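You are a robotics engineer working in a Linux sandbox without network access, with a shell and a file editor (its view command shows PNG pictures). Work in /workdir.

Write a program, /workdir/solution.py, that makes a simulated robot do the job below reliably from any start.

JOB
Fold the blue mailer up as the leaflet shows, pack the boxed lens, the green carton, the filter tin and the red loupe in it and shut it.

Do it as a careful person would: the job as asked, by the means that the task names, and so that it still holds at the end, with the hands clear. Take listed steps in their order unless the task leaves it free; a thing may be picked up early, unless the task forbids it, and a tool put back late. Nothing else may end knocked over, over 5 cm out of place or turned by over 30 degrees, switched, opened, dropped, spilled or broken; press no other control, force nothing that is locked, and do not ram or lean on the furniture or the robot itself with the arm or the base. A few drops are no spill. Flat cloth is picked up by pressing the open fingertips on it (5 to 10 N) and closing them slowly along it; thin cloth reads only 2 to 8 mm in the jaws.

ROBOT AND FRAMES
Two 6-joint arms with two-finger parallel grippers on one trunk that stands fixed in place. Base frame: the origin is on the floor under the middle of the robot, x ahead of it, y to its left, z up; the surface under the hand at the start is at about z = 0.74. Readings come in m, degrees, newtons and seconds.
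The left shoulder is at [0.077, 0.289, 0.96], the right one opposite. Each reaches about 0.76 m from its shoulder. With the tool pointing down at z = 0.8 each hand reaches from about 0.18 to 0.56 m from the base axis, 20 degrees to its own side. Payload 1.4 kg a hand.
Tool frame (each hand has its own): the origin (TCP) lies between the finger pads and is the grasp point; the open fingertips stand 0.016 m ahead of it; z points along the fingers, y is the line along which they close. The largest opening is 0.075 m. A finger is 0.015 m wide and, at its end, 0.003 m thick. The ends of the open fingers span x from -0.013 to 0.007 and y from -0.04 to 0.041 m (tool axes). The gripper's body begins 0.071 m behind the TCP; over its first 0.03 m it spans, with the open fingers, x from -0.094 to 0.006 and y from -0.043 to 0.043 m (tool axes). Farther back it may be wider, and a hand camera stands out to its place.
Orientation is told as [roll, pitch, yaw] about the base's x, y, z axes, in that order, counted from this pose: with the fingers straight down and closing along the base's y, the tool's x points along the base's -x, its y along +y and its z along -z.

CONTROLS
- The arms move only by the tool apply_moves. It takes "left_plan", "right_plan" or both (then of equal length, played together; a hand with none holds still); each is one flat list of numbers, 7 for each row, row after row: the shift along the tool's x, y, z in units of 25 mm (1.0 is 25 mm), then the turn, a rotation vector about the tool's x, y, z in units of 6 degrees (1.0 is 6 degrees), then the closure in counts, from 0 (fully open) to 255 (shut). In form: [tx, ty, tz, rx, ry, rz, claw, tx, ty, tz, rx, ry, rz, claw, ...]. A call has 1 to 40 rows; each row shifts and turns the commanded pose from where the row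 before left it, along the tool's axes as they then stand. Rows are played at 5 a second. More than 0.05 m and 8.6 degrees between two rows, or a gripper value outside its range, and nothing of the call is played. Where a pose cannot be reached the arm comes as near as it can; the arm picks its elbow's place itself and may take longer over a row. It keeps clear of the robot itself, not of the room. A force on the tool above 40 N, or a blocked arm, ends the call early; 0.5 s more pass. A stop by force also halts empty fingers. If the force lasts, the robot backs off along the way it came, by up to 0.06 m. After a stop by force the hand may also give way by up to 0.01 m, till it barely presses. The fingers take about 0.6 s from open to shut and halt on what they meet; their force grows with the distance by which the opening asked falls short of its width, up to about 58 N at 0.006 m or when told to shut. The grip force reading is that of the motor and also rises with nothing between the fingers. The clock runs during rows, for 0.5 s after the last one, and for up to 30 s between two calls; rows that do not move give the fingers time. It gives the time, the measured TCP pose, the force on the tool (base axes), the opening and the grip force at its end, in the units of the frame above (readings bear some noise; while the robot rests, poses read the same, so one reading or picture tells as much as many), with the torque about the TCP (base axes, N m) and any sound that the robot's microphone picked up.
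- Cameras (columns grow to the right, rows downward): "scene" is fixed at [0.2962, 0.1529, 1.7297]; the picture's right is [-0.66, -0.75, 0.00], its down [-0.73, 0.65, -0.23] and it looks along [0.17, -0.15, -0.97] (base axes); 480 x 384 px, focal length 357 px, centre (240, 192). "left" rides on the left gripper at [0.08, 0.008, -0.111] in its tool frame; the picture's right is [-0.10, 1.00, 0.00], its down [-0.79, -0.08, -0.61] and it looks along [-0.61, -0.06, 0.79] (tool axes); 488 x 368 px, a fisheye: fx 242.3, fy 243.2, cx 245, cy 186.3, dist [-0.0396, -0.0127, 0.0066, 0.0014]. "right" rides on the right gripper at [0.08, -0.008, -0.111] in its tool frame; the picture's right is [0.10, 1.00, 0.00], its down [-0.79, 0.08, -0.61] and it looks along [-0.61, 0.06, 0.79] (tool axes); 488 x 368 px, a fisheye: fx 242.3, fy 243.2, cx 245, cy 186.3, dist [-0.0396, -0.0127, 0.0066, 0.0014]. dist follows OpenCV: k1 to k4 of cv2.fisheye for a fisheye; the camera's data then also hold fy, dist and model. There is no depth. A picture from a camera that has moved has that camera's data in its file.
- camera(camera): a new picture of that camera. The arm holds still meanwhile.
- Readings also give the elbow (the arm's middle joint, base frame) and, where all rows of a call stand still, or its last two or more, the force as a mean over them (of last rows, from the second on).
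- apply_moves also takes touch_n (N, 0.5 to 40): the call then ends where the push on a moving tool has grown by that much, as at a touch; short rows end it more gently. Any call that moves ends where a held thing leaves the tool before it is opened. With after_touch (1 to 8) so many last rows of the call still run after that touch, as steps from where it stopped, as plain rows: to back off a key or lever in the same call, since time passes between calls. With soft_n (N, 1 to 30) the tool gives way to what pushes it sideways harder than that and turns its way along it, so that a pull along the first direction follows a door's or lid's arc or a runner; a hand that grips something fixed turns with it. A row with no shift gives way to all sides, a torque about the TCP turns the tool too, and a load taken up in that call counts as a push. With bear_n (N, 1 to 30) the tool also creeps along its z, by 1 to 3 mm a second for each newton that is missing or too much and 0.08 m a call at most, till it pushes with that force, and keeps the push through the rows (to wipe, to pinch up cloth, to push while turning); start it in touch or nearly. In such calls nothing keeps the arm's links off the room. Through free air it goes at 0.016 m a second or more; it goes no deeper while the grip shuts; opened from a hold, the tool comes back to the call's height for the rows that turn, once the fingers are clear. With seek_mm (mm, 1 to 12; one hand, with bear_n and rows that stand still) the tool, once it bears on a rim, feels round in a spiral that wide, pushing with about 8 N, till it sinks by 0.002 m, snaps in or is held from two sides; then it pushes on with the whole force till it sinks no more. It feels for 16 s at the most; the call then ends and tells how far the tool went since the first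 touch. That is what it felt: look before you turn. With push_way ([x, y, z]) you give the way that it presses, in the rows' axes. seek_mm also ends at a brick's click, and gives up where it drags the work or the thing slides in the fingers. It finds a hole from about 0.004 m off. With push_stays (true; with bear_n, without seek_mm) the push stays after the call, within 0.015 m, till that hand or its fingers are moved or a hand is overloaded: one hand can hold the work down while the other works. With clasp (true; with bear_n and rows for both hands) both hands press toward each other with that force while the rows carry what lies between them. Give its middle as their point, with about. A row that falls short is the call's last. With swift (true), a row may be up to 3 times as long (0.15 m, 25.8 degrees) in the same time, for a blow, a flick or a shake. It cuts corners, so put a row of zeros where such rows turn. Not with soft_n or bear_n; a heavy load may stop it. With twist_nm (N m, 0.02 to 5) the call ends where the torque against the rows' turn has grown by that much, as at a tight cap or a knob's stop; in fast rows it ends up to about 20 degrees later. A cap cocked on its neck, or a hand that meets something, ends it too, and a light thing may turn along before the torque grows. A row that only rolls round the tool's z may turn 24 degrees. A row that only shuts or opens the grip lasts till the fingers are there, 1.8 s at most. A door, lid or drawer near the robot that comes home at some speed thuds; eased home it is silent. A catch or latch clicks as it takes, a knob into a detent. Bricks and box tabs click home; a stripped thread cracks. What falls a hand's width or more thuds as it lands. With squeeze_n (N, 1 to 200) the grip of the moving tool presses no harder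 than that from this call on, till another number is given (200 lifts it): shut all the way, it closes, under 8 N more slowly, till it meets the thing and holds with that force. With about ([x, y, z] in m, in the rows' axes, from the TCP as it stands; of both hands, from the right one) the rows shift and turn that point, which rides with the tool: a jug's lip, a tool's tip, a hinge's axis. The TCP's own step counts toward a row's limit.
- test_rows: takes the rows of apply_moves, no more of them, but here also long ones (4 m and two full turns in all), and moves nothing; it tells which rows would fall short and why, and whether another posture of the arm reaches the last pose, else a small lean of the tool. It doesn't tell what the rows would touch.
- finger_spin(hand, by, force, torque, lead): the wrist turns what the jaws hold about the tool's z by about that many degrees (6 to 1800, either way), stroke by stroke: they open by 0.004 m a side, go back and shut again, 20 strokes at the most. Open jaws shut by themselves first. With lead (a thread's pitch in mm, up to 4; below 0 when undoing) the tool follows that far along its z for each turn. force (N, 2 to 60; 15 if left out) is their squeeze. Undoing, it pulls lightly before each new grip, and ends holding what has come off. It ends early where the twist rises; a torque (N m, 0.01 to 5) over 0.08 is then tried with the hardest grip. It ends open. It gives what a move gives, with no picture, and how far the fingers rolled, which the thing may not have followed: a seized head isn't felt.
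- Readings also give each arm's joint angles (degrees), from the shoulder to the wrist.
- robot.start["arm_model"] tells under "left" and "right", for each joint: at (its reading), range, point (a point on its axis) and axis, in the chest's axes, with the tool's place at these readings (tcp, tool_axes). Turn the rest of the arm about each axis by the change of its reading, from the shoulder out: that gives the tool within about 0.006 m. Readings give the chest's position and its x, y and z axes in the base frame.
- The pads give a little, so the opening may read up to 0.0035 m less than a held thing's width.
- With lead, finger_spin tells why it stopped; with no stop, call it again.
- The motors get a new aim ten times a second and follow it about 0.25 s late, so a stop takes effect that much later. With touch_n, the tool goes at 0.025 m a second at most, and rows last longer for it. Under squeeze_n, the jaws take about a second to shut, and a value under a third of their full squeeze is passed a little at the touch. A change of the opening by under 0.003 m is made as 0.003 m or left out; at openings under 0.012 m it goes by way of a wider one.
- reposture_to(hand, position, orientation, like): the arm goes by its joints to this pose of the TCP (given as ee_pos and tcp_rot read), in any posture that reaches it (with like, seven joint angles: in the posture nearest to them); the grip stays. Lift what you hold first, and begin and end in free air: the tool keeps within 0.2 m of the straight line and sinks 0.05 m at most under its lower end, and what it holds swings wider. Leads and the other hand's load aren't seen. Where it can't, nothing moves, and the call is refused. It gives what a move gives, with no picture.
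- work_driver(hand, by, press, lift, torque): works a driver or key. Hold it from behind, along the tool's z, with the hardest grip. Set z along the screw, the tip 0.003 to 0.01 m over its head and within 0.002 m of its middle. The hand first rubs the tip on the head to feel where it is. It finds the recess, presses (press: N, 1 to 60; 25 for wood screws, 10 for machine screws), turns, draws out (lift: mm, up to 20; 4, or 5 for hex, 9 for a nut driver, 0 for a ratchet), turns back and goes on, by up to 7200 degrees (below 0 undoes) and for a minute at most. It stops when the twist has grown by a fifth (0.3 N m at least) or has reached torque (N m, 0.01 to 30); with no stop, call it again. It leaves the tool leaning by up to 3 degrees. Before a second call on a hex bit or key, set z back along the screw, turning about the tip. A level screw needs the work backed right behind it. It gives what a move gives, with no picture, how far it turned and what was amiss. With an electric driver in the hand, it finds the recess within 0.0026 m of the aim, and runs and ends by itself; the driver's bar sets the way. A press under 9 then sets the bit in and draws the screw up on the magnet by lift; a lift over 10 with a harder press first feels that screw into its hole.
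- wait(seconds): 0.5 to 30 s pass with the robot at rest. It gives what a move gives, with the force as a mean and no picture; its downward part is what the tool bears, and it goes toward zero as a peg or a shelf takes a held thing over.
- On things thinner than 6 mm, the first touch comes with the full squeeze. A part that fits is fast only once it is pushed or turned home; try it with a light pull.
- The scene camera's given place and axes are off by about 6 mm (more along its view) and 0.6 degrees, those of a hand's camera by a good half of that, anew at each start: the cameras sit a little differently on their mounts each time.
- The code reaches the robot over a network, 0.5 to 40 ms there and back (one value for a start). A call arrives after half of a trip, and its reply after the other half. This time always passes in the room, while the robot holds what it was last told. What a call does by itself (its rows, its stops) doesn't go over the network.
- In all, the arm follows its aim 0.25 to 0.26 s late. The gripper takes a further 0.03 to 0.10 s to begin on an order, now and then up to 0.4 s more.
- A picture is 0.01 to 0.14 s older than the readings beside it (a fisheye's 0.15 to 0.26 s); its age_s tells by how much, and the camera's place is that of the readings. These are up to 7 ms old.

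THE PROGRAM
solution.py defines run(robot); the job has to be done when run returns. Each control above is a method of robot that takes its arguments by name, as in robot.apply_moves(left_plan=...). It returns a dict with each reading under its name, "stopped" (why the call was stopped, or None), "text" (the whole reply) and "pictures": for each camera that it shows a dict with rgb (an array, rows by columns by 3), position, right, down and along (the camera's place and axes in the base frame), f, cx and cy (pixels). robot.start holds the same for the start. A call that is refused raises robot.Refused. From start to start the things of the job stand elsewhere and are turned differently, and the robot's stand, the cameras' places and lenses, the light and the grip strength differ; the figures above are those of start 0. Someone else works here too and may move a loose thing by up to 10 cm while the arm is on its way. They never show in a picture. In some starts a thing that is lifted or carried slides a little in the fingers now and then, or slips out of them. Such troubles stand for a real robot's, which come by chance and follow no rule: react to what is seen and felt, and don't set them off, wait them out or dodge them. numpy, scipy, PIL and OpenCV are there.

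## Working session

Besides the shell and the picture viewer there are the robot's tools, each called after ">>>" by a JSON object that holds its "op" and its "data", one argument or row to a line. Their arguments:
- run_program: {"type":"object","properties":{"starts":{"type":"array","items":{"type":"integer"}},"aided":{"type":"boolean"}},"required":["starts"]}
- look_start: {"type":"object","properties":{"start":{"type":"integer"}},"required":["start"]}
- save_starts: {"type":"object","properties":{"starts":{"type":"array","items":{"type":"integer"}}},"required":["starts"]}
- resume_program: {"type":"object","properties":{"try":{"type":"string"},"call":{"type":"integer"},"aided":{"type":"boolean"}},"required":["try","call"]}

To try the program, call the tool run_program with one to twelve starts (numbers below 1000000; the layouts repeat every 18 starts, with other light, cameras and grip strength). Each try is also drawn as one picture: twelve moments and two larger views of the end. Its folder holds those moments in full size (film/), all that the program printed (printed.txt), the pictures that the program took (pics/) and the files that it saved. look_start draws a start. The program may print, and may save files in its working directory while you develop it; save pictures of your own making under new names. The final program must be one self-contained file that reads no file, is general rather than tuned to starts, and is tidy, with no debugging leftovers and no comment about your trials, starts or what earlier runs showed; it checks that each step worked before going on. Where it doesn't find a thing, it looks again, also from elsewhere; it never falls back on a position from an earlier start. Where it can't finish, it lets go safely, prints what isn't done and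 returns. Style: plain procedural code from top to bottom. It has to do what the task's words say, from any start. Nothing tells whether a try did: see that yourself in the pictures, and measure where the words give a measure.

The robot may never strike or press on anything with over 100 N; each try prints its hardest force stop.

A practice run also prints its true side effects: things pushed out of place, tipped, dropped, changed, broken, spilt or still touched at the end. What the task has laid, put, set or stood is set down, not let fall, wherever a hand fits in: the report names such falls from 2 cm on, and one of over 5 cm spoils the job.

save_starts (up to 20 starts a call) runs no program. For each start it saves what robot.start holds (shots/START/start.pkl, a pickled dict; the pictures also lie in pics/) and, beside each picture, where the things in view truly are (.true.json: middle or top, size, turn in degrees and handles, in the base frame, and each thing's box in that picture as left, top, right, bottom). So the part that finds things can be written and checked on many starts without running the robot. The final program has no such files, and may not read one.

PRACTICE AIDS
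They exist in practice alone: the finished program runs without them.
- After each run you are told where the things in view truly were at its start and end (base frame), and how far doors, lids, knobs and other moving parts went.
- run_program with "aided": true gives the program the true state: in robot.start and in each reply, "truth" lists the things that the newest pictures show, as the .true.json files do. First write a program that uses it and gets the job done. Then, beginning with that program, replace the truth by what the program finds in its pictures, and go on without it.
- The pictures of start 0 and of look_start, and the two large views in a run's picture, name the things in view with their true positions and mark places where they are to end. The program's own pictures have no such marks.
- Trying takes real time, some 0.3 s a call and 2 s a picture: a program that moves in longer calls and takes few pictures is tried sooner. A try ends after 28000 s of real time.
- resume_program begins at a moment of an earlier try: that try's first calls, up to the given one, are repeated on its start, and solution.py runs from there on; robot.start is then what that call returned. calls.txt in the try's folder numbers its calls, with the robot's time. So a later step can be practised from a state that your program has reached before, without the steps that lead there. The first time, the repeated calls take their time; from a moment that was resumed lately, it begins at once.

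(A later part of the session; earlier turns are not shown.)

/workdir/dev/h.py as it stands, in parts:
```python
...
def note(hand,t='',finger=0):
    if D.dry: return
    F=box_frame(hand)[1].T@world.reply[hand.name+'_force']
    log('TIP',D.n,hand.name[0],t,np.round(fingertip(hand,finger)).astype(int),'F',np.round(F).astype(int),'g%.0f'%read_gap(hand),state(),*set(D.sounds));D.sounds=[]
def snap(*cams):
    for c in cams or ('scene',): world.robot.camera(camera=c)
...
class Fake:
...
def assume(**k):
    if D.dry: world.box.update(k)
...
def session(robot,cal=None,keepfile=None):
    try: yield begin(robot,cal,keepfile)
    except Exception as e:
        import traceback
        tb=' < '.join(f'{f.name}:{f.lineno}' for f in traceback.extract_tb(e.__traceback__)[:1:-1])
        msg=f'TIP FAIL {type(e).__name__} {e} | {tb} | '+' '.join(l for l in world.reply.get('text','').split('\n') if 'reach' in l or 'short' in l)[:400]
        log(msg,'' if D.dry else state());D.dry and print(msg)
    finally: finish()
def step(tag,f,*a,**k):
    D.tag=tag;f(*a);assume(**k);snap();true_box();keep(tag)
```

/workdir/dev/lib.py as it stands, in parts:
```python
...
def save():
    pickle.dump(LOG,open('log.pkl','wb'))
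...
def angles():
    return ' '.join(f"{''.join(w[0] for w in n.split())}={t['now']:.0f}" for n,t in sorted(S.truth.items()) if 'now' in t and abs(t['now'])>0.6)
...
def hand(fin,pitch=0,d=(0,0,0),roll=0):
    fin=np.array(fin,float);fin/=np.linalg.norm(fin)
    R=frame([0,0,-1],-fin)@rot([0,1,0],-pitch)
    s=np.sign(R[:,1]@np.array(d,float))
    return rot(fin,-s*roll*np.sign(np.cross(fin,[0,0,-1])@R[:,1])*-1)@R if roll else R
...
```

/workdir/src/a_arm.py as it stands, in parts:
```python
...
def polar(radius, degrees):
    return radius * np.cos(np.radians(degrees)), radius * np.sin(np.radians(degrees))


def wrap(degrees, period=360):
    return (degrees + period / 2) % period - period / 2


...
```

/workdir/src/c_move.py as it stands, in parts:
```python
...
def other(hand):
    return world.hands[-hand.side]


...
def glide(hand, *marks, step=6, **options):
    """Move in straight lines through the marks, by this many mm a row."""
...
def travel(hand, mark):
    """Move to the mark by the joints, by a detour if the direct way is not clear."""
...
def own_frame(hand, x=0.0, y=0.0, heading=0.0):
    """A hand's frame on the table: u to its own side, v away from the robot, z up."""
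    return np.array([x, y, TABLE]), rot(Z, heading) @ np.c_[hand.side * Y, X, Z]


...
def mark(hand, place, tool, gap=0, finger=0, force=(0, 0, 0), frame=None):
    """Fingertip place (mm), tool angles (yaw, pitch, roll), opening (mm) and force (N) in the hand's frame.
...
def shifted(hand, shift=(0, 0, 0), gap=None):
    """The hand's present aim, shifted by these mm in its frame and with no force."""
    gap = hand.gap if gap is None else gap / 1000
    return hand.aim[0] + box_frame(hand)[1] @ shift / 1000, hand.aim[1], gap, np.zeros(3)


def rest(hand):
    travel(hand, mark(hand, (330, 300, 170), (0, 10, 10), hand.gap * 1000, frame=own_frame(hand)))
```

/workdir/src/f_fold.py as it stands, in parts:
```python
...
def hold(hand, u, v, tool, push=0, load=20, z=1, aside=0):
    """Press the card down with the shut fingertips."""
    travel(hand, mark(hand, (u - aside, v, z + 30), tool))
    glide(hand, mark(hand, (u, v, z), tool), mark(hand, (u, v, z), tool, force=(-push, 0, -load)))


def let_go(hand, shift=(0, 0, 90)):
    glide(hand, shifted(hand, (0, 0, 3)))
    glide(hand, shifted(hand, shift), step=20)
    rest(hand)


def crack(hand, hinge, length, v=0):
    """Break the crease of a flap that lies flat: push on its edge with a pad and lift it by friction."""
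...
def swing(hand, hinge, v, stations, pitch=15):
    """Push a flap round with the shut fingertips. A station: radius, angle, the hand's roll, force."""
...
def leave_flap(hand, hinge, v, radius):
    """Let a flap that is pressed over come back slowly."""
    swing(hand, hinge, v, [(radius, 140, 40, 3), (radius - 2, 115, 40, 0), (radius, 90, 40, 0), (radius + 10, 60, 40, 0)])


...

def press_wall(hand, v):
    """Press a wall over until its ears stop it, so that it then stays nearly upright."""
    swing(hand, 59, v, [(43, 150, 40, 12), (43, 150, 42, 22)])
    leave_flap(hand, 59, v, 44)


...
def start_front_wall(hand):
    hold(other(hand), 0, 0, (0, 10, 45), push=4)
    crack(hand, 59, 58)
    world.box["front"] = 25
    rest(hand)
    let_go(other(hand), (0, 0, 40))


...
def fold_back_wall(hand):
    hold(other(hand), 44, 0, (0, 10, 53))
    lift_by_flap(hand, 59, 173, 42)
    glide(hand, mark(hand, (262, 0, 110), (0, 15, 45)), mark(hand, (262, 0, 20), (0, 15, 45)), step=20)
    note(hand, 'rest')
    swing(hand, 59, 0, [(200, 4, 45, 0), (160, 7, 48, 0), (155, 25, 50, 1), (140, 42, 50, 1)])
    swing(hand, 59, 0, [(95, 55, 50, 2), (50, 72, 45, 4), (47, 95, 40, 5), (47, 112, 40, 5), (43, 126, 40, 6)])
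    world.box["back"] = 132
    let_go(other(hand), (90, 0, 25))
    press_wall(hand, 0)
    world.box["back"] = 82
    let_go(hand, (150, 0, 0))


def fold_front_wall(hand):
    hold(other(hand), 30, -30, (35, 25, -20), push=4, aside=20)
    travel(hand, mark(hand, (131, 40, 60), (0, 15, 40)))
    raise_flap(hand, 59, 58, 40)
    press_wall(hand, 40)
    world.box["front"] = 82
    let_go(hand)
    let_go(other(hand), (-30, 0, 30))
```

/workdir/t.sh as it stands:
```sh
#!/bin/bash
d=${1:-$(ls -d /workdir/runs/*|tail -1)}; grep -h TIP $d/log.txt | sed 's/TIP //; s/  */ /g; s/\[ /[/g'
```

>>> {"op": "run_program", "data": {
  "starts": [4],
  "aided": true
}}

```text
start 4: the program ran to its end; ended at 191 s after 67 calls; force stops 0; side effects: none; picture: runs/041_start4/film.png
truly, at the start (base frame, m): blue mailer middle [0.368, 0.029, 0.741], turned -2.0 degrees; boxed lens middle [0.557, 0.261, 0.753], turned -4.0 degrees; blue mailer inside top [0.368, 0.033, 0.743], turned -2.0 degrees; green carton middle [0.381, 0.359, 0.751], turned -169.0 degrees; filter tin middle [0.271, -0.317, 0.75], turned -48.0 degrees; red loupe middle [0.526, -0.381, 0.754], turned -46.0 degrees; blue mailer lid middle [0.374, 0.204, 0.741], turned to -0.0 degrees (shut 90.0, open 0.0); blue mailer back wall middle [0.371, 0.117, 0.741], turned to -0.0 degrees (shut 90.0, open 0.0); blue mailer left lid wing middle [0.271, 0.209, 0.741], turned to 0.0 degrees (shut 90.0, open 0.0); blue mailer front wall middle [0.364, -0.058, 0.741], turned to 0.0 degrees (shut 90.0, open 0.0); blue mailer left back ear middle [0.255, 0.12, 0.741], turned to 0.0 degrees (shut 90.0, open 0.0); blue mailer tuck flap middle [0.377, 0.286, 0.741], turned to -0.0 degrees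 (shut 90.0, open 0.0); blue mailer right lid wing middle [0.478, 0.201, 0.741], turned to 0.0 degrees (shut 90.0, open 0.0); blue mailer right back ear middle [0.487, 0.111, 0.741], turned to 0.0 degrees (shut 90.0, open 0.0); blue mailer right front ear middle [0.48, -0.062, 0.741], turned to -0.0 degrees (shut 90.0, open 0.0); blue mailer left front ear middle [0.248, -0.053, 0.741], turned to -0.0 degrees (shut 90.0, open 0.0)
truly, at the end (base frame, m): blue mailer middle [0.368, 0.026, 0.741], turned -1.0 degrees; boxed lens middle [0.557, 0.261, 0.753], turned -4.0 degrees; blue mailer inside top [0.368, 0.03, 0.743], turned -1.0 degrees; green carton middle [0.381, 0.36, 0.751], turned -169.0 degrees; filter tin middle [0.271, -0.317, 0.75], turned -48.0 degrees; red loupe middle [0.526, -0.381, 0.754], turned -46.0 degrees; blue mailer left lid wing middle [0.266, 0.103, 0.857], turned to 0.1 degrees (shut 90.0, open 0.0); blue mailer lid middle [0.37, 0.1, 0.856], turned to -0.0 degrees (shut 90.0, open 0.0); blue mailer tuck flap middle [0.369, 0.083, 0.918], turned to 85.3 degrees (shut 90.0, open 0.0); blue mailer left back ear middle [0.254, 0.095, 0.768], turned to -8.1 degrees (shut 90.0, open 0.0); blue mailer back wall middle [0.369, 0.089, 0.77], turned to 82.4 degrees (shut 90.0, open 0.0); blue mailer right lid wing middle [0.473, 0.098, 0.857], turned to 1.0 degrees (shut 90.0, open 0.0); blue mailer left front ear middle [0.252, -0.044, 0.767], turned to -21.7 degrees (shut 90.0, open 0.0); blue mailer front wall middle [0.366, -0.037, 0.77], turned to 81.4 degrees (shut 90.0, open 0.0); blue mailer right back ear middle [0.485, 0.09, 0.768], turned to -8.1 degrees (shut 90.0, open 0.0); blue mailer left outer wall middle [0.246, 0.029, 0.742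], turned to 0.2 degrees (shut 90.0, open 0.0)
truly, parts that move: blue mailer lid turns from 90 (shut) to 0 (open) degrees: -0 at the start, -1.1 to 12.4 on the way, -0 at the end; blue mailer back wall turns from 90 (shut) to 0 (open) degrees: -0 at the start, -0.1 to 145.7 on the way, 82.4 at the end; blue mailer left lid wing turns from 90 (shut) to 0 (open) degrees: 0 at the start, 0 to 0.1 on the way, 0.1 at the end; blue mailer front wall turns from 90 (shut) to 0 (open) degrees: 0 at the start, 0 to 149.9 on the way, 81.4 at the end; blue mailer left back ear turns from 90 (shut) to 0 (open) degrees: 0 at the start, -16.9 to 0 on the way, -8.1 at the end; blue mailer tuck flap turns from 90 (shut) to 0 (open) degrees: -0 at the start, -0 to 172 on the way, 85.3 at the end; blue mailer right lid wing turns from 90 (shut) to 0 (open) degrees: 0 at the start, 0 to 1 on the way, 1 at the end; blue mailer right back ear turns from 90 (shut) to 0 (open) degrees: 0 at the start, -16.9 to 1.4 on the way, -8.1 at the end
```

```bash
cd /workdir; ./t.sh
```

```text
8 r crack [29 12 61] F [1 -2 -1] g57 front=6 X=368 Y=29 yaw=-2
== keep crack call 15 
20 l crack [263 -4 42] F [10 -1 4] g58 tuck=50
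24 l (36, 135) [202 -4 25] F [2 0 4] g0 tuck=144
25 l (35, 178) [194 -5 9] F [5 -2 23] g0 tuck=172
26 l (45, 60) [254 0 41] F [-1 -1 1] g0 tuck=93
== keep tuck call 33 
39 l lifted [182 -4 134] F [4 -2 -1] g2 back=24 lid=12 tuck=81 tilt=5
42 l rest [265 -3 19] F [0 0 0] g0 back=6 lid=0 tuck=85 tilt=0
43 l (140, 42) [169 2 91] F [4 1 0] g0 back=34 lid=12
44 l (43, 126) [20 -3 42] F [2 -1 4] g0 back=134 lid=-0
48 l (43, 150) [13 -4 33] F [11 -3 25] g0 back=146 bearR=-17 bearL=-17
49 l (54, 60) [86 -2 47] F [0 0 0] g0 back=83 bearR=-8 bearL=-8 Y=25
== keep back call 53 
58 r (43, 135) [28 40 31] F [5 -1 5] g0 front=135 fearR=-2 fearL=-2
59 r (43, 150) [19 39 21] F [11 0 22] g0 front=150 fearR=-36 fearL=-36
60 r (54, 60) [84 40 46] F [0 1 -1] g0 front=81 fearR=-22 fearL=-22
== keep front call 67 
```

```bash
cd /workdir; python3 - <<'E'
s=open('src/f_fold.py').read()
s=s.replace("crack(hand, 59, 58)\n","crack(hand, 59, 58, 28)\n").replace("hold(other(hand), 0, 0, (0, 10, 45), push=4)","hold(other(hand), 0, 20, (0, 10, 45), push=4)")
s=s.replace('''def press_wall(hand, v):''','''def press_wall(hand, v, force):''').replace("(43, 150, 42, 22)","(43, 150, 42, force)").replace("press_wall(hand, 0)","press_wall(hand, 0, 22)").replace("press_wall(hand, 40)","press_wall(hand, 40, 16)")
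s=s.rstrip()+'''


def turn_mailer(hand, x, y):
    """Take the front wall and slide the mailer to this place, with its lid away from the robot."""
    box = world.box
    first = np.array([box["x"], box["y"], wrap(box["yaw"], 90)])
    last = np.array([x, y, first[2] + wrap(-90 - box["yaw"])])

    def grip(z, gap, share=0):
        frame = own_frame(hand, *(first + (last - first) * share))
        return mark(hand, (-59 - z / np.tan(np.radians(box["front"])), 30, z), (0, 8, box["front"] - 90), gap, frame=frame)

    travel(hand, grip(100, 45))
    glide(hand, grip(28, 45), step=12)
    glide(hand, *[grip(28, 0)] * 4)
    glide(hand, *(grip(32, 0, share) for share in np.linspace(0, 1, 19)), grip(28, 0, 1), step=8)
    note(hand, 'carried')
    box.update(x=x, y=y, yaw=-90)
    glide(hand, *[grip(28, 45, 1)] * 3, grip(100, 45, 1), step=12)
    rest(hand)


def turn_ear(hand, end, stations):
    """Lead an ear round its upright crease with the shut fingertips. A station: the ear's angle, the tool's angles."""
    marks = []
    for angle, tool in stations:
        cos, sin = polar(1, angle)
        marks.append(mark(hand, (90 + 38 * cos + 5 * sin, end * (61 - 38 * sin + 5 * cos), 18), tool))
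    return marks


def fold_ears(hand):
    hold(other(hand), 35, 0, (90, 42, 0), load=12)
    back = turn_ear(hand, 1, [(-45, (0, 0, 50)), (0, (0, 0, 50)), (30, (0, 0, 50)), (60, (0, 10, 45)), (90, (0, 25, 35)),
                              (120, (0, 40, 25)), (150, (0, 45, 20)), (175, (0, 45, 20))])
    travel(hand, mark(hand, (200, 100, 60), (0, 0, 50)))
    glide(hand, mark(hand, (160, 100, 18), (0, 0, 50)), step=12)
    for m in back: glide(hand, m); note(hand)
    glide(hand, *back[-2:-5:-1], mark(hand, (135, 10, 18), (0, 25, 35)), mark(hand, (150, 0, 90), (0, 25, 35)), step=10)
    note(hand, 'left')
    world.box["bearL" if hand.side > 0 else "bearR"] = 90
    front = turn_ear(hand, -1, [(-55, (90, 42, -20)), (0, (90, 42, -20)), (30, (90, 42, -20)), (60, (90, 42, -12)), (90, (90, 42, 0)),
                                (120, (90, 42, 10)), (150, (90, 42, 18)), (175, (90, 42, 22))])
    travel(hand, mark(hand, (125, -105, 80), (90, 42, -20)))
    for m in front: glide(hand, m); note(hand)
    glide(hand, *front[-2:-5:-1], mark(hand, (135, -10, 18), (90, 42, 0)), mark(hand, (150, 0, 90), (90, 42, 0)), step=10)
    note(hand, 'left')
    world.box["fearL" if hand.side > 0 else "fearR"] = 90
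    rest(hand)
    let_go(other(hand))


'''
open('src/f_fold.py','w').write(s)
E
cat > solution.py <<'E'
exec(open('/workdir/dev/h.py').read())
def run(robot):
  with session(robot,keepfile=('041','front')) as (L,R):
    step('turn',turn_mailer,L,0.39,0.0)
    step('earsL',fold_ears,L)
    step('earsR',fold_ears,R)
if __name__=='__main__': run(Fake(4))
E
cd /tmp && python3 /workdir/solution.py
```

```text
TIP FAIL Trouble a pose is out of the left arm's reach | travel:119 < turn_mailer:135 < step:128 | 
```

```bash
cd /workdir; sed -i 's/return mark(hand, (-59 - z \/ np.tan(np.radians(box\["front"\])), 30, z), (0, 8, box\["front"\] - 90), gap, frame=frame)/return mark(hand, (-62, -28, z), (0, 20, 0), gap, frame=frame)/' src/f_fold.py; cd /tmp && python3 /workdir/solution.py
```

```text
  near ('turn', 'l', 'front') (-7, array([-62, -28,  28]))
  near ('turn', 'l', 'wingL') (-18, array([-29, -53,  32]))
  near ('turn', 'l', 'lid') (-9, array([ -3, -43,  32]))
  near ('turn', 'l', 'tuck') (-9, array([  1, -40,  28]))
  near ('earsL', 'r', 'tuck') (-19, array([35,  0,  1]))
  near ('earsL', 'l', 'bearL') (-5, array([127,  61,  18]))
  near ('earsL', 'l', 'wingL') (-22, array([ 53, -53,  18]))
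  near ('earsL', 'l', 'fearL') (-7, array([125, -71,  18]))
  near ('earsR', 'l', 'tuck') (-17, array([35,  0,  1]))
  near ('earsR', 'r', 'bearR') (-6, array([127,  61,  18]))
  near ('earsR', 'r', 'wingR') (-23, array([ 53, -53,  18]))
  near ('earsR', 'r', 'fearR') (-8, array([125, -71,  18]))
```

```bash
cd /workdir; python3 - <<'E'
s=open('src/f_fold.py').read()
s=s.replace("hold(other(hand), 35, 0, (90, 42, 0), load=12)","hold(other(hand), 35, -5, (80, 42, -14), load=12)")
s=s.replace('''[(-55, (90, 42, -20)), (0, (90, 42, -20)), (30, (90, 42, -20)), (60, (90, 42, -12)), (90, (90, 42, 0)),
                                (120, (90, 42, 10)), (150, (90, 42, 18)), (175, (90, 42, 22))])''','''[(-55, (50, 42, 0)), (0, (50, 42, 0)), (30, (45, 42, 0)), (60, (35, 35, 10)), (90, (20, 20, 20)),
                                (120, (10, 8, 25)), (150, (0, 0, 25)), (175, (0, 0, 25))])''')
s=s.replace("(125, -105, 80), (90, 42, -20)","(125, -105, 80), (50, 42, 0)").replace("(135, -10, 18), (90, 42, 0)), mark(hand, (150, 0, 90), (90, 42, 0))","(135, -10, 18), (20, 20, 20)), mark(hand, (150, -20, 90), (20, 20, 20))")
open('src/f_fold.py','w').write(s)
E
cd /tmp && python3 /workdir/solution.py
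```

```text
  near ('turn', 'l', 'front') (-7, array([-62, -28,  28]))
  near ('turn', 'l', 'wingL') (-18, array([-29, -53,  32]))
  near ('turn', 'l', 'lid') (-9, array([ -3, -43,  32]))
  near ('turn', 'l', 'tuck') (-9, array([  1, -40,  28]))
  near ('earsL', 'r', 'front') (-3, array([35, -5,  1]))
  near ('earsL', 'l', 'bearL') (-5, array([127,  61,  18]))
  near ('earsL', 'l', 'wingL') (0, array([100,  25,  18]))
  near ('earsL', 'l', 'trunk') (11, array([ 125, -105,   80]))
  near ('earsL', 'l', 'fearL') (-8, array([125, -71,  18]))
  near ('earsL', 'l', 'lid') (-5, array([ 60, -38,  18]))
  near ('earsL', 'l', 'tuck') (-12, array([ 53, -53,  18]))
  near ('earsR', 'l', 'front') (-2, array([35, -5,  1]))
  near ('earsR', 'r', 'bearR') (-6, array([127,  61,  18]))
  near ('earsR', 'r', 'wingR') (-1, array([100,  25,  18]))
  near ('earsR', 'r', 'fearR') (-9, array([125, -71,  18]))
  near ('earsR', 'r', 'lid') (-9, array([ 60, -38,  18]))
  near ('earsR', 'r', 'tuck') (-15, array([ 53, -53,  18]))
```

```bash
cd /workdir; sed -i 's/hold(other(hand), 35, -5, (80, 42, -14), load=12)/hold(other(hand), 35, 3, (82, 42, -12), load=12)/; s/(120, (10, 8, 25)), (150, (0, 0, 25)), (175, (0, 0, 25))/(120, (10, 14, 25)), (150, (0, 12, 28)), (175, (0, 12, 28))/' src/f_fold.py; cd /tmp && python3 /workdir/solution.py | grep -v turn
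```

```text
  near ('earsL', 'r', 'tuck') (0, array([35,  3,  1]))
  near ('earsL', 'l', 'bearL') (-5, array([127,  61,  18]))
  near ('earsL', 'l', 'wingL') (0, array([100,  25,  18]))
  near ('earsL', 'l', 'trunk') (11, array([ 125, -105,   80]))
  near ('earsL', 'l', 'fearL') (-8, array([125, -71,  18]))
  near ('earsR', 'l', 'fearL') (1, array([35,  3,  1]))
  near ('earsR', 'r', 'bearR') (-6, array([127,  61,  18]))
  near ('earsR', 'r', 'wingR') (-1, array([100,  25,  18]))
  near ('earsR', 'r', 'fearR') (-9, array([125, -71,  18]))
```

>>> {"op": "resume_program", "data": {
  "try": "041_start4",
  "call": 67,
  "aided": true
}}

```text
start 4: the program ran to its end; ended at 334 s after 64 calls; force stops 0; side effects: none; picture: runs/042_start4/film.png
truly, at the start (base frame, m): blue mailer middle [0.368, 0.029, 0.741], turned -2.0 degrees; boxed lens middle [0.557, 0.261, 0.753], turned -4.0 degrees; blue mailer inside top [0.368, 0.033, 0.743], turned -2.0 degrees; green carton middle [0.381, 0.359, 0.751], turned -169.0 degrees; filter tin middle [0.271, -0.317, 0.75], turned -48.0 degrees; red loupe middle [0.526, -0.381, 0.754], turned -46.0 degrees; blue mailer lid middle [0.374, 0.204, 0.741], turned to -0.0 degrees (shut 90.0, open 0.0); blue mailer back wall middle [0.371, 0.117, 0.741], turned to -0.0 degrees (shut 90.0, open 0.0); blue mailer left lid wing middle [0.271, 0.209, 0.741], turned to 0.0 degrees (shut 90.0, open 0.0); blue mailer front wall middle [0.364, -0.058, 0.741], turned to 0.0 degrees (shut 90.0, open 0.0); blue mailer left back ear middle [0.255, 0.12, 0.741], turned to 0.0 degrees (shut 90.0, open 0.0); blue mailer tuck flap middle [0.377, 0.286, 0.741], turned to -0.0 degrees (shut 90.0, open 0.0);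 blue mailer right lid wing middle [0.478, 0.201, 0.741], turned to 0.0 degrees (shut 90.0, open 0.0); blue mailer right back ear middle [0.487, 0.111, 0.741], turned to 0.0 degrees (shut 90.0, open 0.0); blue mailer right front ear middle [0.48, -0.062, 0.741], turned to -0.0 degrees (shut 90.0, open 0.0); blue mailer left front ear middle [0.248, -0.053, 0.741], turned to -0.0 degrees (shut 90.0, open 0.0)
truly, at the end (base frame, m): blue mailer middle [0.39, 0.001, 0.741], turned -90.0 degrees; boxed lens middle [0.557, 0.261, 0.753], turned -4.0 degrees; blue mailer inside top [0.394, 0.001, 0.743], turned -90.0 degrees; green carton middle [0.381, 0.36, 0.751], turned -169.0 degrees; filter tin middle [0.271, -0.317, 0.75], turned -48.0 degrees; red loupe middle [0.526, -0.381, 0.754], turned -46.0 degrees; blue mailer right inner wall middle [0.39, -0.186, 0.742], turned to 0.4 degrees (shut 90.0, open 0.0); blue mailer left inner wall middle [0.389, 0.187, 0.742], turned to -0.2 degrees (shut 90.0, open 0.0); blue mailer right wall top middle [0.39, -0.154, 0.742], turned to 0.6 degrees (shut 90.0, open 0.0); blue mailer left wall top middle [0.39, 0.155, 0.742], turned to -0.2 degrees (shut 90.0, open 0.0); blue mailer right front ear middle [0.349, -0.092, 0.775], turned to 84.7 degrees (shut 90.0, open 0.0); blue mailer left front ear middle [0.348, 0.093, 0.775], turned to 83.2 degrees (shut 90.0, open 0.0); blue mailer right outer wall middle [0.39, -0.122, 0.742], turned to 0.2 degrees (shut 90.0, open 0.0); blue mailer left outer wall middle [0.39, 0.123, 0.742], turned to 0.2 degrees (shut 90.0, open 0.0); blue mailer left lid wing middle [0.484, 0.104, 0.853], turned to 0.6 degrees (shut 90.0, open 0.0); blue mailer right lid wing middle [0.484, -0.103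, 0.853], turned to 0.9 degrees (shut 90.0, open 0.0)
truly, parts that move: blue mailer lid turns from 90 (shut) to 0 (open) degrees: -0 at the start, -1.1 to 12.4 on the way, -0 at the end; blue mailer back wall turns from 90 (shut) to 0 (open) degrees: -0 at the start, -0.1 to 145.7 on the way, 72.3 at the end; blue mailer left lid wing turns from 90 (shut) to 0 (open) degrees: 0 at the start, 0 to 0.6 on the way, 0.6 at the end; blue mailer front wall turns from 90 (shut) to 0 (open) degrees: 0 at the start, 0 to 149.9 on the way, 75 at the end; blue mailer left back ear turns from 90 (shut) to 0 (open) degrees: 0 at the start, -16.9 to 168.1 on the way, 85.7 at the end; blue mailer tuck flap turns from 90 (shut) to 0 (open) degrees: -0 at the start, -0 to 172 on the way, 85.3 at the end; blue mailer right lid wing turns from 90 (shut) to 0 (open) degrees: 0 at the start, 0 to 1 on the way, 0.9 at the end; blue mailer right back ear turns from 90 (shut) to 0 (open) degrees: 0 at the start, -16.9 to 169 on the way, 86.1 at the end
```

```bash
cd /workdir; ./t.sh
```

```text
72 l carried [3 -38 28] F [1 0 1] g2 front=88 back=81 tuck=85 fearR=-22 bearR=-8 fearL=-22 bearL=-8 X=389 yaw=-90 tilt=2
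== keep turn call 75 front=82 tilt=0
80 l [113 91 17] F [1 1 -1] g0 
81 l [128 69 17] F [0 2 0] g0 bearL=4
82 l [126 54 18] F [0 3 -1] g0 bearL=20
83 l [116 39 18] F [1 3 -1] g0 bearL=48
84 l [99 28 17] F [1 1 0] g0 bearL=81
85 l [92 23 9] F [1 1 -1] g0 back=86 bearL=92
86 l [63 34 15] F [1 -1 1] g0 back=73 bearL=144
87 l [55 49 15] F [0 -1 0] g0 back=70 bearL=168
88 l left [150 0 91] F [-1 1 0] g0 bearL=86
90 l [109 -96 16] F [0 -1 0] g0 
91 l [123 -69 18] F [0 -1 1] g0 front=90 fearL=2
92 l [127 -55 13] F [1 -2 0] g0 fearL=24
93 l [115 -45 13] F [1 -3 0] g0 fearL=58
94 l [100 -31 14] F [2 -1 1] g0 fearL=85
95 l [81 -29 14] F [1 -1 1] g0 front=87 fearL=110
96 l [63 -35 16] F [1 2 0] g0 front=78 fearL=141
97 l [54 -46 18] F [0 2 0] g0 front=76 fearL=162
98 l left [148 -21 91] F [0 0 0] g0 fearL=83
== keep earsL call 103 
108 r [114 89 14] F [0 0 0] g0 
109 r [129 68 15] F [0 2 -1] g0 back=77 bearR=7
110 r [126 55 15] F [1 2 -2] g0 back=80 bearR=20
111 r [116 38 17] F [1 2 -1] g0 bearR=49
112 r [101 28 16] F [2 1 0] g0 bearR=76
113 r [82 26 16] F [1 0 0] g0 bearR=107
114 r [67 32 9] F [1 -1 1] g0 back=76 bearR=137
115 r [55 49 12] F [0 -2 1] g0 back=72 bearR=169
116 r left [150 0 88] F [-1 1 -1] g0 bearR=86
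118 r [110 -96 14] F [1 -1 1] g0 
119 r [123 -70 15] F [0 -2 1] g0 front=88 fearR=-1
120 r [128 -54 10] F [1 -1 1] g0 front=92 fearR=22
121 r [117 -41 11] F [1 -2 1] g0 fearR=57
122 r [100 -31 12] F [1 -3 1] g0 front=90 fearR=84
123 r [82 -29 12] F [2 -2 1] g0 front=87 fearR=109
124 r [64 -34 14] F [0 0 0] g0 front=80 fearR=141
125 r [54 -48 16] F [0 1 0] g0 front=75 fearR=165
126 r left [150 -21 88] F [0 0 -1] g0 fearR=85
== keep earsR call 131 
```

```bash
cd /workdir; ls runs/042_start4 runs/042_start4/film runs/042_start4/pics
python3 - <<'E'
from PIL import Image
import glob
f=sorted(glob.glob('/workdir/runs/042_start4/pics/*scene.png'))[-1]
im=Image.open(f).crop((100,80,340,320)).resize((900,900),Image.LANCZOS);im.save('/tmp/v.png')
E
```

```text
runs/042_start4:
calls.txt
film
film.png
keep_earsL.pkl
keep_earsR.pkl
keep_turn.pkl
log.txt
pics
pics.pkl
printed.txt
solution.py

runs/042_start4/film:
00_0s.png
01_25s.png
02_44s.png
03_68s.png
04_86s.png
05_113s.png
06_140s.png
07_191s.png
08_215s.png
09_252s.png
10_290s.png
11_334s.png

runs/042_start4/pics:
093_scene.json
093_scene.png
103_scene.json
103_scene.png
135_scene.json
135_scene.png
166_scene.json
166_scene.png
```

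View /tmp/v.png

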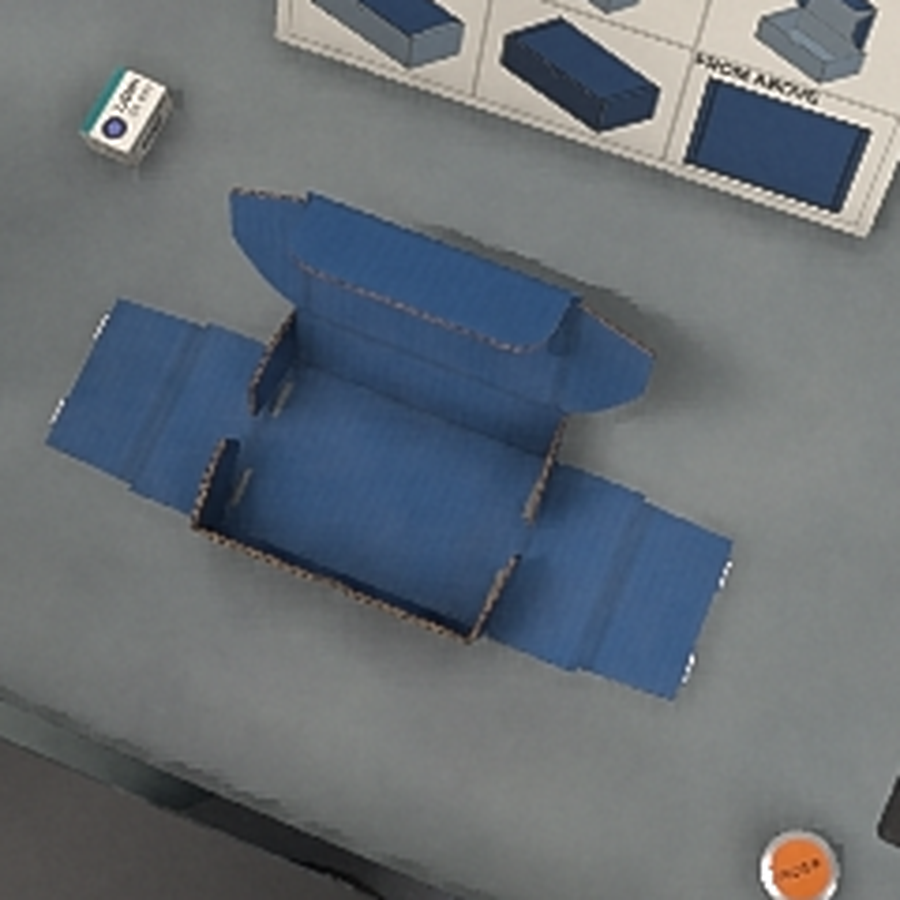

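```bash
cd /workdir; cat > solution.py <<'E'
exec(open('/workdir/dev/h.py').read())
def side1(hand):
    hold(other(hand), 25, 0, (82, 42, -10), push=5)
    crack(hand,155,60)
    note(hand,'rest')
    glide(hand, mark(hand, (229, 0, 30), (0, 15, 40)), step=20)
    for st in [(74, 1, 40, 0), (51, 3, 40, 1), (49, 20, 40, 3), (47, 45, 40, 4),(47, 70, 40, 5), (47, 95, 40, 5), (47, 115, 40, 5), (45, 135, 40, 6),(44, 160, 35, 7), (44, 178, 32, 8), (44, 178, 32, 14)]:
        swing(hand,155,0,[st])
    leave_flap(hand,155,0,44)
    glide(hand,shifted(hand,(30,0,60)))
def run(robot):
  with session(robot,keepfile=('042','earsR')) as (L,R):
    step('side1',side1,L)
if __name__=='__main__': run(Fake(4))
E
cd /tmp && python3 /workdir/solution.py
```

```text
(no output)
```

>>> {"op": "resume_program", "data": {
  "try": "042_start4",
  "call": 131,
  "aided": true
}}

```text
start 4: the program ran to its end; ended at 381 s after 23 calls; force stops 0; side effects: mailer is still touched; picture: runs/043_start4/film.png
truly, at the start (base frame, m): blue mailer middle [0.368, 0.029, 0.741], turned -2.0 degrees; boxed lens middle [0.557, 0.261, 0.753], turned -4.0 degrees; blue mailer inside top [0.368, 0.033, 0.743], turned -2.0 degrees; green carton middle [0.381, 0.359, 0.751], turned -169.0 degrees; filter tin middle [0.271, -0.317, 0.75], turned -48.0 degrees; red loupe middle [0.526, -0.381, 0.754], turned -46.0 degrees; blue mailer lid middle [0.374, 0.204, 0.741], turned to -0.0 degrees (shut 90.0, open 0.0); blue mailer back wall middle [0.371, 0.117, 0.741], turned to -0.0 degrees (shut 90.0, open 0.0); blue mailer left lid wing middle [0.271, 0.209, 0.741], turned to 0.0 degrees (shut 90.0, open 0.0); blue mailer front wall middle [0.364, -0.058, 0.741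], turned to 0.0 degrees (shut 90.0, open 0.0); blue mailer left back ear middle [0.255, 0.12, 0.741], turned to 0.0 degrees (shut 90.0, open 0.0); blue mailer tuck flap middle [0.377, 0.286, 0.741], turned to -0.0 degrees (shut 90.0, open 0.0); blue mailer right lid wing middle [0.478, 0.201, 0.741], turned to 0.0 degrees (shut 90.0, open 0.0); blue mailer right back ear middle [0.487, 0.111, 0.741], turned to 0.0 degrees (shut 90.0, open 0.0); blue mailer right front ear middle [0.48, -0.062, 0.741], turned to -0.0 degrees (shut 90.0, open 0.0); blue mailer left front ear middle [0.248, -0.053, 0.741], turned to -0.0 degrees (shut 90.0, open 0.0)
truly, at the end (base frame, m): blue mailer middle [0.39, 0.001, 0.741], turned -90.0 degrees; boxed lens middle [0.557, 0.261, 0.753], turned -4.0 degrees; green carton middle [0.381, 0.36, 0.751], turned -169.0 degrees; filter tin middle [0.271, -0.317, 0.75], turned -48.0 degrees; red loupe middle [0.526, -0.381, 0.754], turned -46.0 degrees; blue mailer front wall middle [0.323, 0.001, 0.769], turned to 75.0 degrees (shut 90.0, open 0.0); blue mailer right front ear middle [0.349, -0.092, 0.775], turned to 84.6 degrees (shut 90.0, open 0.0); blue mailer right back ear middle [0.433, -0.091, 0.776], turned to 86.1 degrees (shut 90.0, open 0.0); blue mailer back wall middle [0.458, 0.001, 0.769], turned to 72.3 degrees (shut 90.0, open 0.0); blue mailer right outer wall middle [0.39, -0.122, 0.742], turned to 0.2 degrees (shut 90.0, open 0.0); blue mailer left inner wall middle [0.39, 0.154, 0.771], turned to 87.8 degrees (shut 90.0, open 0.0); blue mailer right wall top middle [0.39, -0.154, 0.742], turned to 0.6 degrees (shut 90.0, open 0.0); blue mailer left front ear middle [0.349, 0.094, 0.775], turned to 83.2 degrees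 (shut 90.0, open 0.0); blue mailer left back ear middle [0.432, 0.093, 0.776], turned to 85.7 degrees (shut 90.0, open 0.0); blue mailer left wall top middle [0.39, 0.156, 0.742], turned to 11.0 degrees (shut 90.0, open 0.0); blue mailer lid middle [0.484, 0.001, 0.852], turned to -0.0 degrees (shut 90.0, open 0.0)
truly, parts that move: blue mailer lid turns from 90 (shut) to 0 (open) degrees: -0 at the start, -0 to -0 on the way, -0 at the end; blue mailer back wall turns from 90 (shut) to 0 (open) degrees: -0 at the start, -0 to 85.6 on the way, 72.3 at the end; blue mailer left lid wing turns from 90 (shut) to 0 (open) degrees: 0 at the start, 0 to 0.6 on the way, 0.6 at the end; blue mailer front wall turns from 90 (shut) to 0 (open) degrees: 0 at the start, 0 to 92.3 on the way, 75 at the end; blue mailer left back ear turns from 90 (shut) to 0 (open) degrees: 0 at the start, -8.1 to 168.1 on the way, 85.7 at the end; blue mailer tuck flap turns from 90 (shut) to 0 (open) degrees: -0 at the start, -0 to 85.3 on the way, 85.3 at the end; blue mailer right lid wing turns from 90 (shut) to 0 (open) degrees: 0 at the start, 0 to 1 on the way, 0.9 at the end; blue mailer right back ear turns from 90 (shut) to 0 (open) degrees: 0 at the start, -8.1 to 169 on the way, 86.1 at the end
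```

```bash
cd /workdir; ./t.sh
```

```text
137 l crack [141 -1 60] F [2 -2 2] g57 front=75 back=72 tuck=85 fearR=85 bearR=86 fearL=83 bearL=86 topL=11 innerL=92 X=390 yaw=-90
139 l rest [212 1 86] F [0 0 -1] g57 topL=1 innerL=45
141 l (74, 1) [229 -2 2] F [0 0 2] g0 
142 l (51, 3) [203 1 7] F [1 2 -1] g0 
143 l (49, 20) [195 1 26] F [0 1 0] g0 
144 l (47, 45) [177 -1 45] F [2 1 -2] g0 outerL=5 topL=3 innerL=58
145 l (47, 70) [156 -2 57] F [1 1 -1] g0 outerL=10 topL=7 innerL=77
146 l (47, 95) [138 -2 56] F [0 1 0] g0 topL=10 innerL=97
147 l (47, 115) [127 -3 44] F [1 1 2] g0 outerL=5 innerL=117
148 l (45, 135) [118 -5 28] F [1 0 1] g0 outerL=-0 innerL=140
149 l (44, 160) [110 -5 9] F [0 -1 3] g0 topL=22 innerL=154
150 l (44, 178) [110 -5 6] F [5 -2 14] g0 topL=26
151 l (44, 178) [110 -6 6] F [4 -3 18] g0 
152 l (54, 60) [182 0 47] F [0 0 -1] g0 topL=11 innerL=88
== keep side1 call 154 
```

```bash
cd /workdir; cat > solution.py <<'E'
exec(open('/workdir/dev/h.py').read())
def lift_by_flap(hand, hinge, length, angle):
    def grip(z, gap, turn=0):
        r, z = rot(Z, turn)[:2, :2] @ [length - 4, z]
        return mark(hand, (hinge + r, 0, z), (0, 20, -0.6 * turn), gap)
    travel(hand, grip(100, 45))
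    glide(hand, grip(28, 45), step=12)
    glide(hand, *[grip(28, 0)]*4)
    note(hand,'grip')
    glide(hand, *(grip(28, 0, turn) for turn in np.linspace(5, angle, 5)))
    note(hand, 'lifted')
    glide(hand, grip(28, 0, angle / 2.5), step=10)
    glide(hand, *[grip(28, 45, angle / 2.5)] * 3, grip(90, 45, angle / 2.5), step=12)
    note(hand,'rest')
def side2(hand):
    lift_by_flap(hand,93,63,40)
    assume(outerL=15)
    glide(hand, mark(hand, (180, 0, 90), (0, 20, 40)), mark(hand, (175, 0, 20), (0, 20, 40)), step=20)
    for st in [(76, 1, 40, 0), (51, 3, 40, 1), (49, 20, 40, 3), (47, 45, 40, 4),(45, 70, 40, 5), (45, 88, 40, 6),(50,45,40,0)]:
        swing(hand,93,0,[st],20)
    assume(outerL=48)
    glide(hand, mark(hand, (175, 0, 70), (0, 30, 40)), step=20)
def side3(hand):
    def pad(u,z,roll,gap,force=(0,0,0)): return mark(hand,(u,0,z),(0,30,roll),gap,1,force)
    for a in [(165,75,40,75),(122,28,40,75),(108,40,40,72,(-4,0,0)),(97,45,40,66,(-5,0,0)),(97,45,20,52,(-5,0,0)),(97,45,5,48,(-4,0,-2)),(97,25,0,48,(-2,0,-3)),(97,20,0,30),(97,20,0,18),(96,20,0,0),(96,20,0,0),(96,20,0,0)]:
        glide(hand,*[pad(*a)]*2);note(hand,a[:4],1)
    snap('scene',hand.name)
    glide(hand,*[pad(105,20,0,30)]*3);note(hand,'open',1)
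    glide(hand,pad(105,100,0,30),step=12);note(hand,'up',1)
def run(robot):
  with session(robot,keepfile=('043','side1')) as (L,R):
    step('side2',side2,L)
    step('side3',side3,L)
if __name__=='__main__': run(Fake(4))
E
cd /tmp && python3 /workdir/solution.py
```

```text
  near ('side2', 'l', 'innerL') (-8, array([122,   0,  37]))
  near ('side2', 'l', 'other') (-4, array([120,   0,  59]))
  near ('side3', 'l', 'innerL') (-9, array([93,  0, 20]))
```

>>> {"op": "resume_program", "data": {
  "try": "043_start4",
  "call": 154,
  "aided": true
}}

```text
start 4: the program ran to its end; ended at 431 s after 33 calls; force stops 0; side effects: none; picture: runs/044_start4/film.png
truly, at the start (base frame, m): blue mailer middle [0.368, 0.029, 0.741], turned -2.0 degrees; boxed lens middle [0.557, 0.261, 0.753], turned -4.0 degrees; blue mailer inside top [0.368, 0.033, 0.743], turned -2.0 degrees; green carton middle [0.381, 0.359, 0.751], turned -169.0 degrees; filter tin middle [0.271, -0.317, 0.75], turned -48.0 degrees; red loupe middle [0.526, -0.381, 0.754], turned -46.0 degrees; blue mailer lid middle [0.374, 0.204, 0.741], turned to -0.0 degrees (shut 90.0, open 0.0); blue mailer back wall middle [0.371, 0.117, 0.741], turned to -0.0 degrees (shut 90.0, open 0.0); blue mailer left lid wing middle [0.271, 0.209, 0.741], turned to 0.0 degrees (shut 90.0, open 0.0); blue mailer front wall middle [0.364, -0.058, 0.741], turned to 0.0 degrees (shut 90.0, open 0.0); blue mailer left back ear middle [0.255, 0.12, 0.741], turned to 0.0 degrees (shut 90.0, open 0.0); blue mailer tuck flap middle [0.377, 0.286, 0.741], turned to -0.0 degrees (shut 90.0, open 0.0); blue mailer right lid wing middle [0.478, 0.201, 0.741], turned to 0.0 degrees (shut 90.0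, open 0.0); blue mailer right back ear middle [0.487, 0.111, 0.741], turned to 0.0 degrees (shut 90.0, open 0.0); blue mailer right front ear middle [0.48, -0.062, 0.741], turned to -0.0 degrees (shut 90.0, open 0.0); blue mailer left front ear middle [0.248, -0.053, 0.741], turned to -0.0 degrees (shut 90.0, open 0.0)
truly, at the end (base frame, m): blue mailer middle [0.389, 0.002, 0.741], turned -89.0 degrees; boxed lens middle [0.557, 0.261, 0.753], turned -4.0 degrees; blue mailer inside top [0.393, 0.002, 0.743], turned -89.0 degrees; green carton middle [0.381, 0.36, 0.751], turned -169.0 degrees; filter tin middle [0.271, -0.317, 0.75], turned -48.0 degrees; red loupe middle [0.526, -0.381, 0.754], turned -46.0 degrees; blue mailer left inner wall middle [0.387, 0.108, 0.808], turned to 88.8 degrees (shut 90.0, open 0.0); blue mailer left wall top middle [0.387, 0.132, 0.791], turned to 8.0 degrees (shut 90.0, open 0.0); blue mailer front wall middle [0.321, 0.001, 0.769], turned to 72.4 degrees (shut 90.0, open 0.0); blue mailer left front ear middle [0.345, 0.094, 0.776], turned to 83.2 degrees (shut 90.0, open 0.0); blue mailer left outer wall middle [0.387, 0.113, 0.765], turned to 53.4 degrees (shut 90.0, open 0.0); blue mailer right front ear middle [0.348, -0.091, 0.776], turned to 84.6 degrees (shut 90.0, open 0.0); blue mailer left back ear middle [0.431, 0.095, 0.776], turned to 85.7 degrees (shut 90.0, open 0.0); blue mailer right back ear middle [0.434, -0.089, 0.776], turned to 86.1 degrees (shut 90.0, open 0.0); blue mailer back wall middle [0.457, 0.003, 0.769], turned to 70.9 degrees (shut 90.0, open 0.0); blue mailer right outer wall middle [0.39, -0.12, 0.742], turned to 0.8 degrees (shut 90.0, open 0.0)
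truly, parts that move: blue mailer lid turns from 90 (shut) to 0 (open) degrees: -0 at the start, -0 to -0 on the way, -0 at the end; blue mailer back wall turns from 90 (shut) to 0 (open) degrees: -0 at the start, -0 to 72.3 on the way, 70.9 at the end; blue mailer left lid wing turns from 90 (shut) to 0 (open) degrees: 0 at the start, 0 to 0.6 on the way, 0.6 at the end; blue mailer front wall turns from 90 (shut) to 0 (open) degrees: 0 at the start, 0 to 75 on the way, 72.4 at the end; blue mailer left back ear turns from 90 (shut) to 0 (open) degrees: 0 at the start, 0 to 121.4 on the way, 85.7 at the end; blue mailer tuck flap turns from 90 (shut) to 0 (open) degrees: -0 at the start, -0 to -0 on the way, -0 at the end; blue mailer right lid wing turns from 90 (shut) to 0 (open) degrees: 0 at the start, 0 to 0.9 on the way, 0.9 at the end; blue mailer right back ear turns from 90 (shut) to 0 (open) degrees: 0 at the start, 0 to 86.1 on the way, 86.1 at the end
```

```bash
cd /workdir; ./t.sh
```

```text
158 l grip [155 -1 27] F [0 1 3] g2 front=75 back=72 tuck=85 fearR=85 bearR=86 fearL=83 bearL=86 topL=8 innerL=83 X=390 yaw=-90
159 l lifted [134 -3 60] F [4 -1 0] g2 outerL=34 innerL=74
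161 l rest [124 -1 101] F [0 0 -1] g45 outerL=14 topL=10 innerL=78
163 l (76, 1) [169 -3 1] F [2 0 4] g0 outerL=13
164 l (51, 3) [151 -3 0] F [6 -1 4] g0 
165 l (49, 20) [145 -2 17] F [6 0 0] g0 outerL=28
166 l (47, 45) [120 -2 40] F [1 -1 -1] g0 outerL=59
167 l (45, 70) [98 -2 51] F [2 -1 -2] g0 fearL=89 bearL=89 outerL=88
168 l (45, 88) [88 -3 51] F [6 -1 0] g0 front=73 back=70 fearL=129 bearL=121 outerL=98
169 l (50, 45) [130 -3 33] F [0 0 0] g0 fearL=83 bearL=86 outerL=50
== keep side2 call 171 outerL=48
172 l (165, 75, 40, 75) [164 -1 74] F [1 0 -1] g75 
173 l (122, 28, 40, 75) [122 -6 24] F [0 0 0] g75 
174 l (108, 40, 40, 72) [100 -5 39] F [2 -1 -2] g72 fearL=87 outerL=84
175 l (97, 45, 40, 66) [94 -6 42] F [4 0 -3] g67 fearL=96 bearL=95 outerL=92
176 l (97, 45, 20, 52) [91 -7 45] F [4 -2 0] g52 fearL=111 bearL=106 outerL=96 innerL=79
177 l (97, 45, 5, 48) [91 -5 45] F [4 -2 2] g49 bearL=108 innerL=94
178 l (97, 25, 0, 48) [91 -5 46] F [6 -8 19] g49 topL=12
179 l (97, 20, 0, 30) [95 -3 46] F [5 -9 22] g42 front=72 fearL=100 bearL=99 outerL=93 topL=0 innerL=111
180 l (97, 20, 0, 18) [98 -3 46] F [5 -9 19] g33 fearL=90 bearL=90 outerL=90 topL=5 innerL=117
181 l (96, 20, 0, 0) [98 -3 46] F [5 -9 20] g29 topL=10 innerL=114
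182 l (96, 20, 0, 0) [98 -2 46] F [4 -9 22] g28 
183 l (96, 20, 0, 0) [98 -2 46] F [4 -9 20] g28 topL=12
186 l open [98 5 41] F [4 -6 15] g36 
FAIL Trouble the left arm was stopped: stopped in row 6 (left hand): the held thing left the tool; the commanded pose is now the measured one | send:79 < send:81 < glide:92 < side3:29 < step:128 | fearL=83 bearL=86 outerL=53 topL=8 innerL=89 Y=2
```

```bash
cd /workdir; cat > dev/show.py <<'E'
import sys,glob
from PIL import Image
d=sorted(glob.glob('/workdir/runs/*'))[-1] if sys.argv[1]=='-' else glob.glob(f'/workdir/runs/{sys.argv[1]}*')[0]
fs=sorted(glob.glob(d+'/pics/*.png'));idx=[int(a) for a in sys.argv[2:]]
ims=[]
for i in idx:
    f=fs[i];im=Image.open(f).convert('RGB');print(f)
    im=im.crop((100,70,360,330)).resize((600,600),Image.LANCZOS) if 'scene' in f else im.resize((796,600),Image.LANCZOS)
    ims.append(im)
W=sum(i.width for i in ims);o=Image.new('RGB',(W,600));x=0
for i in ims:o.paste(i,(x,0));x+=i.width
o.save('/tmp/v.png')
E
python3 dev/show.py - -2 -1
```

```text
/workdir/runs/044_start4/pics/227_scene.png
/workdir/runs/044_start4/pics/228_left.png
```

View /tmp/v.png

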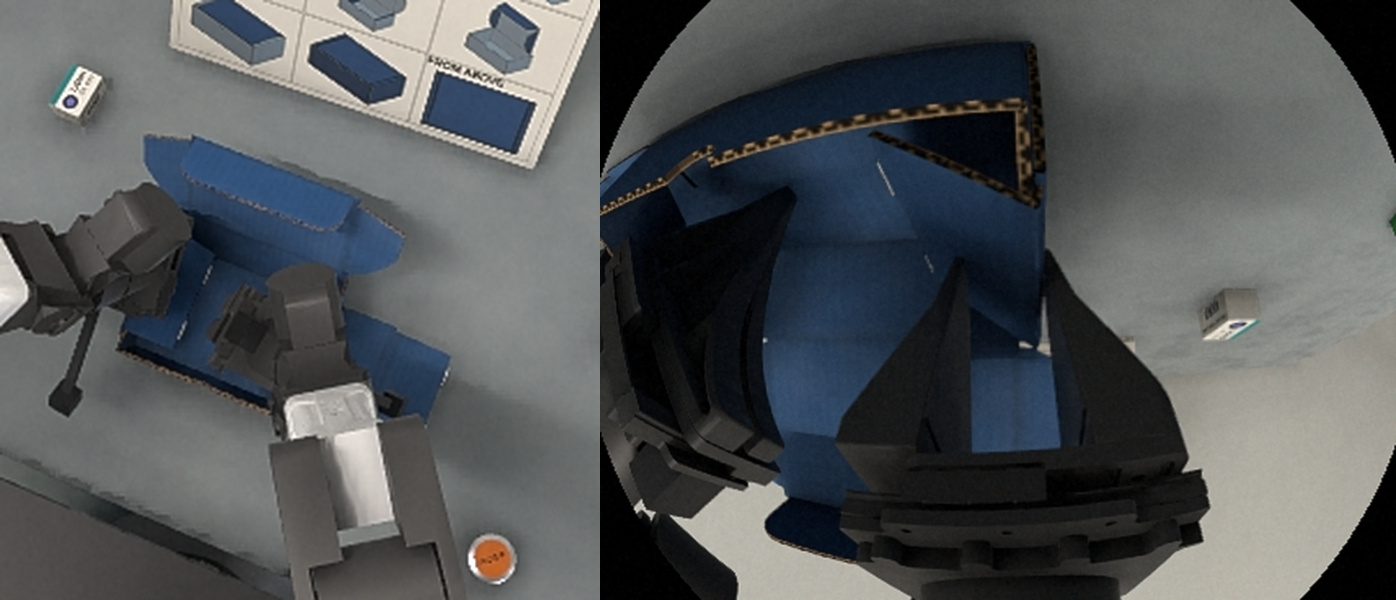

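```bash
cd /workdir
python3 - <<'E'
s=open('solution.py').read()
s=s.replace("def side2(hand):",'''def right_walls(hand):
    t=(0,0,50)
    travel(hand,mark(hand,(165,125,120),t))
    glide(hand,mark(hand,(116,125,120),t),mark(hand,(116,57,120),t),step=8);note(hand,'back')
    glide(hand,mark(hand,(116,95,120),t),mark(hand,(165,95,120),t),step=10);note(hand,'back')
    t=(50,42,0)
    travel(hand,mark(hand,(75,-100,90),t))
    glide(hand,mark(hand,(70,-95,40),t),mark(hand,(70,-62,40),t,force=(0,2,0)),step=8);note(hand,'front')
    glide(hand,mark(hand,(70,-90,40),t),mark(hand,(80,-95,90),t),step=10);note(hand,'front')
def side2(hand):''').replace("(45, 70, 40, 5), (45, 88, 40, 6),","(45, 66, 40, 5),").replace("step('side2',side2,L)","step('walls',right_walls,L);step('side2',side2,L)")
s=s.replace("(108,40,40,72,(-4,0,0)),(97,45,40,66,(-5,0,0)),(97,45,20,52,(-5,0,0)),(97,45,5,48,(-4,0,-2))","(110,40,40,72,(-3,0,0)),(100,45,40,66,(-4,0,0)),(100,45,20,52,(-3,0,0)),(99,45,5,48,(-2,0,-2))")
open('solution.py','w').write(s)
E
cd /tmp && python3 /workdir/solution.py
```

```text
  near ('walls', 'l', 'wingL') (-6, array([116,  95, 120]))
  near ('walls', 'l', 'front') (2, array([ 70, -71,  40]))
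  near ('side2', 'l', 'innerL') (-8, array([121,   0,  37]))
  near ('side2', 'l', 'other') (-4, array([120,   0,  59]))
  near ('side3', 'l', 'innerL') (-9, array([93,  0, 20]))
```

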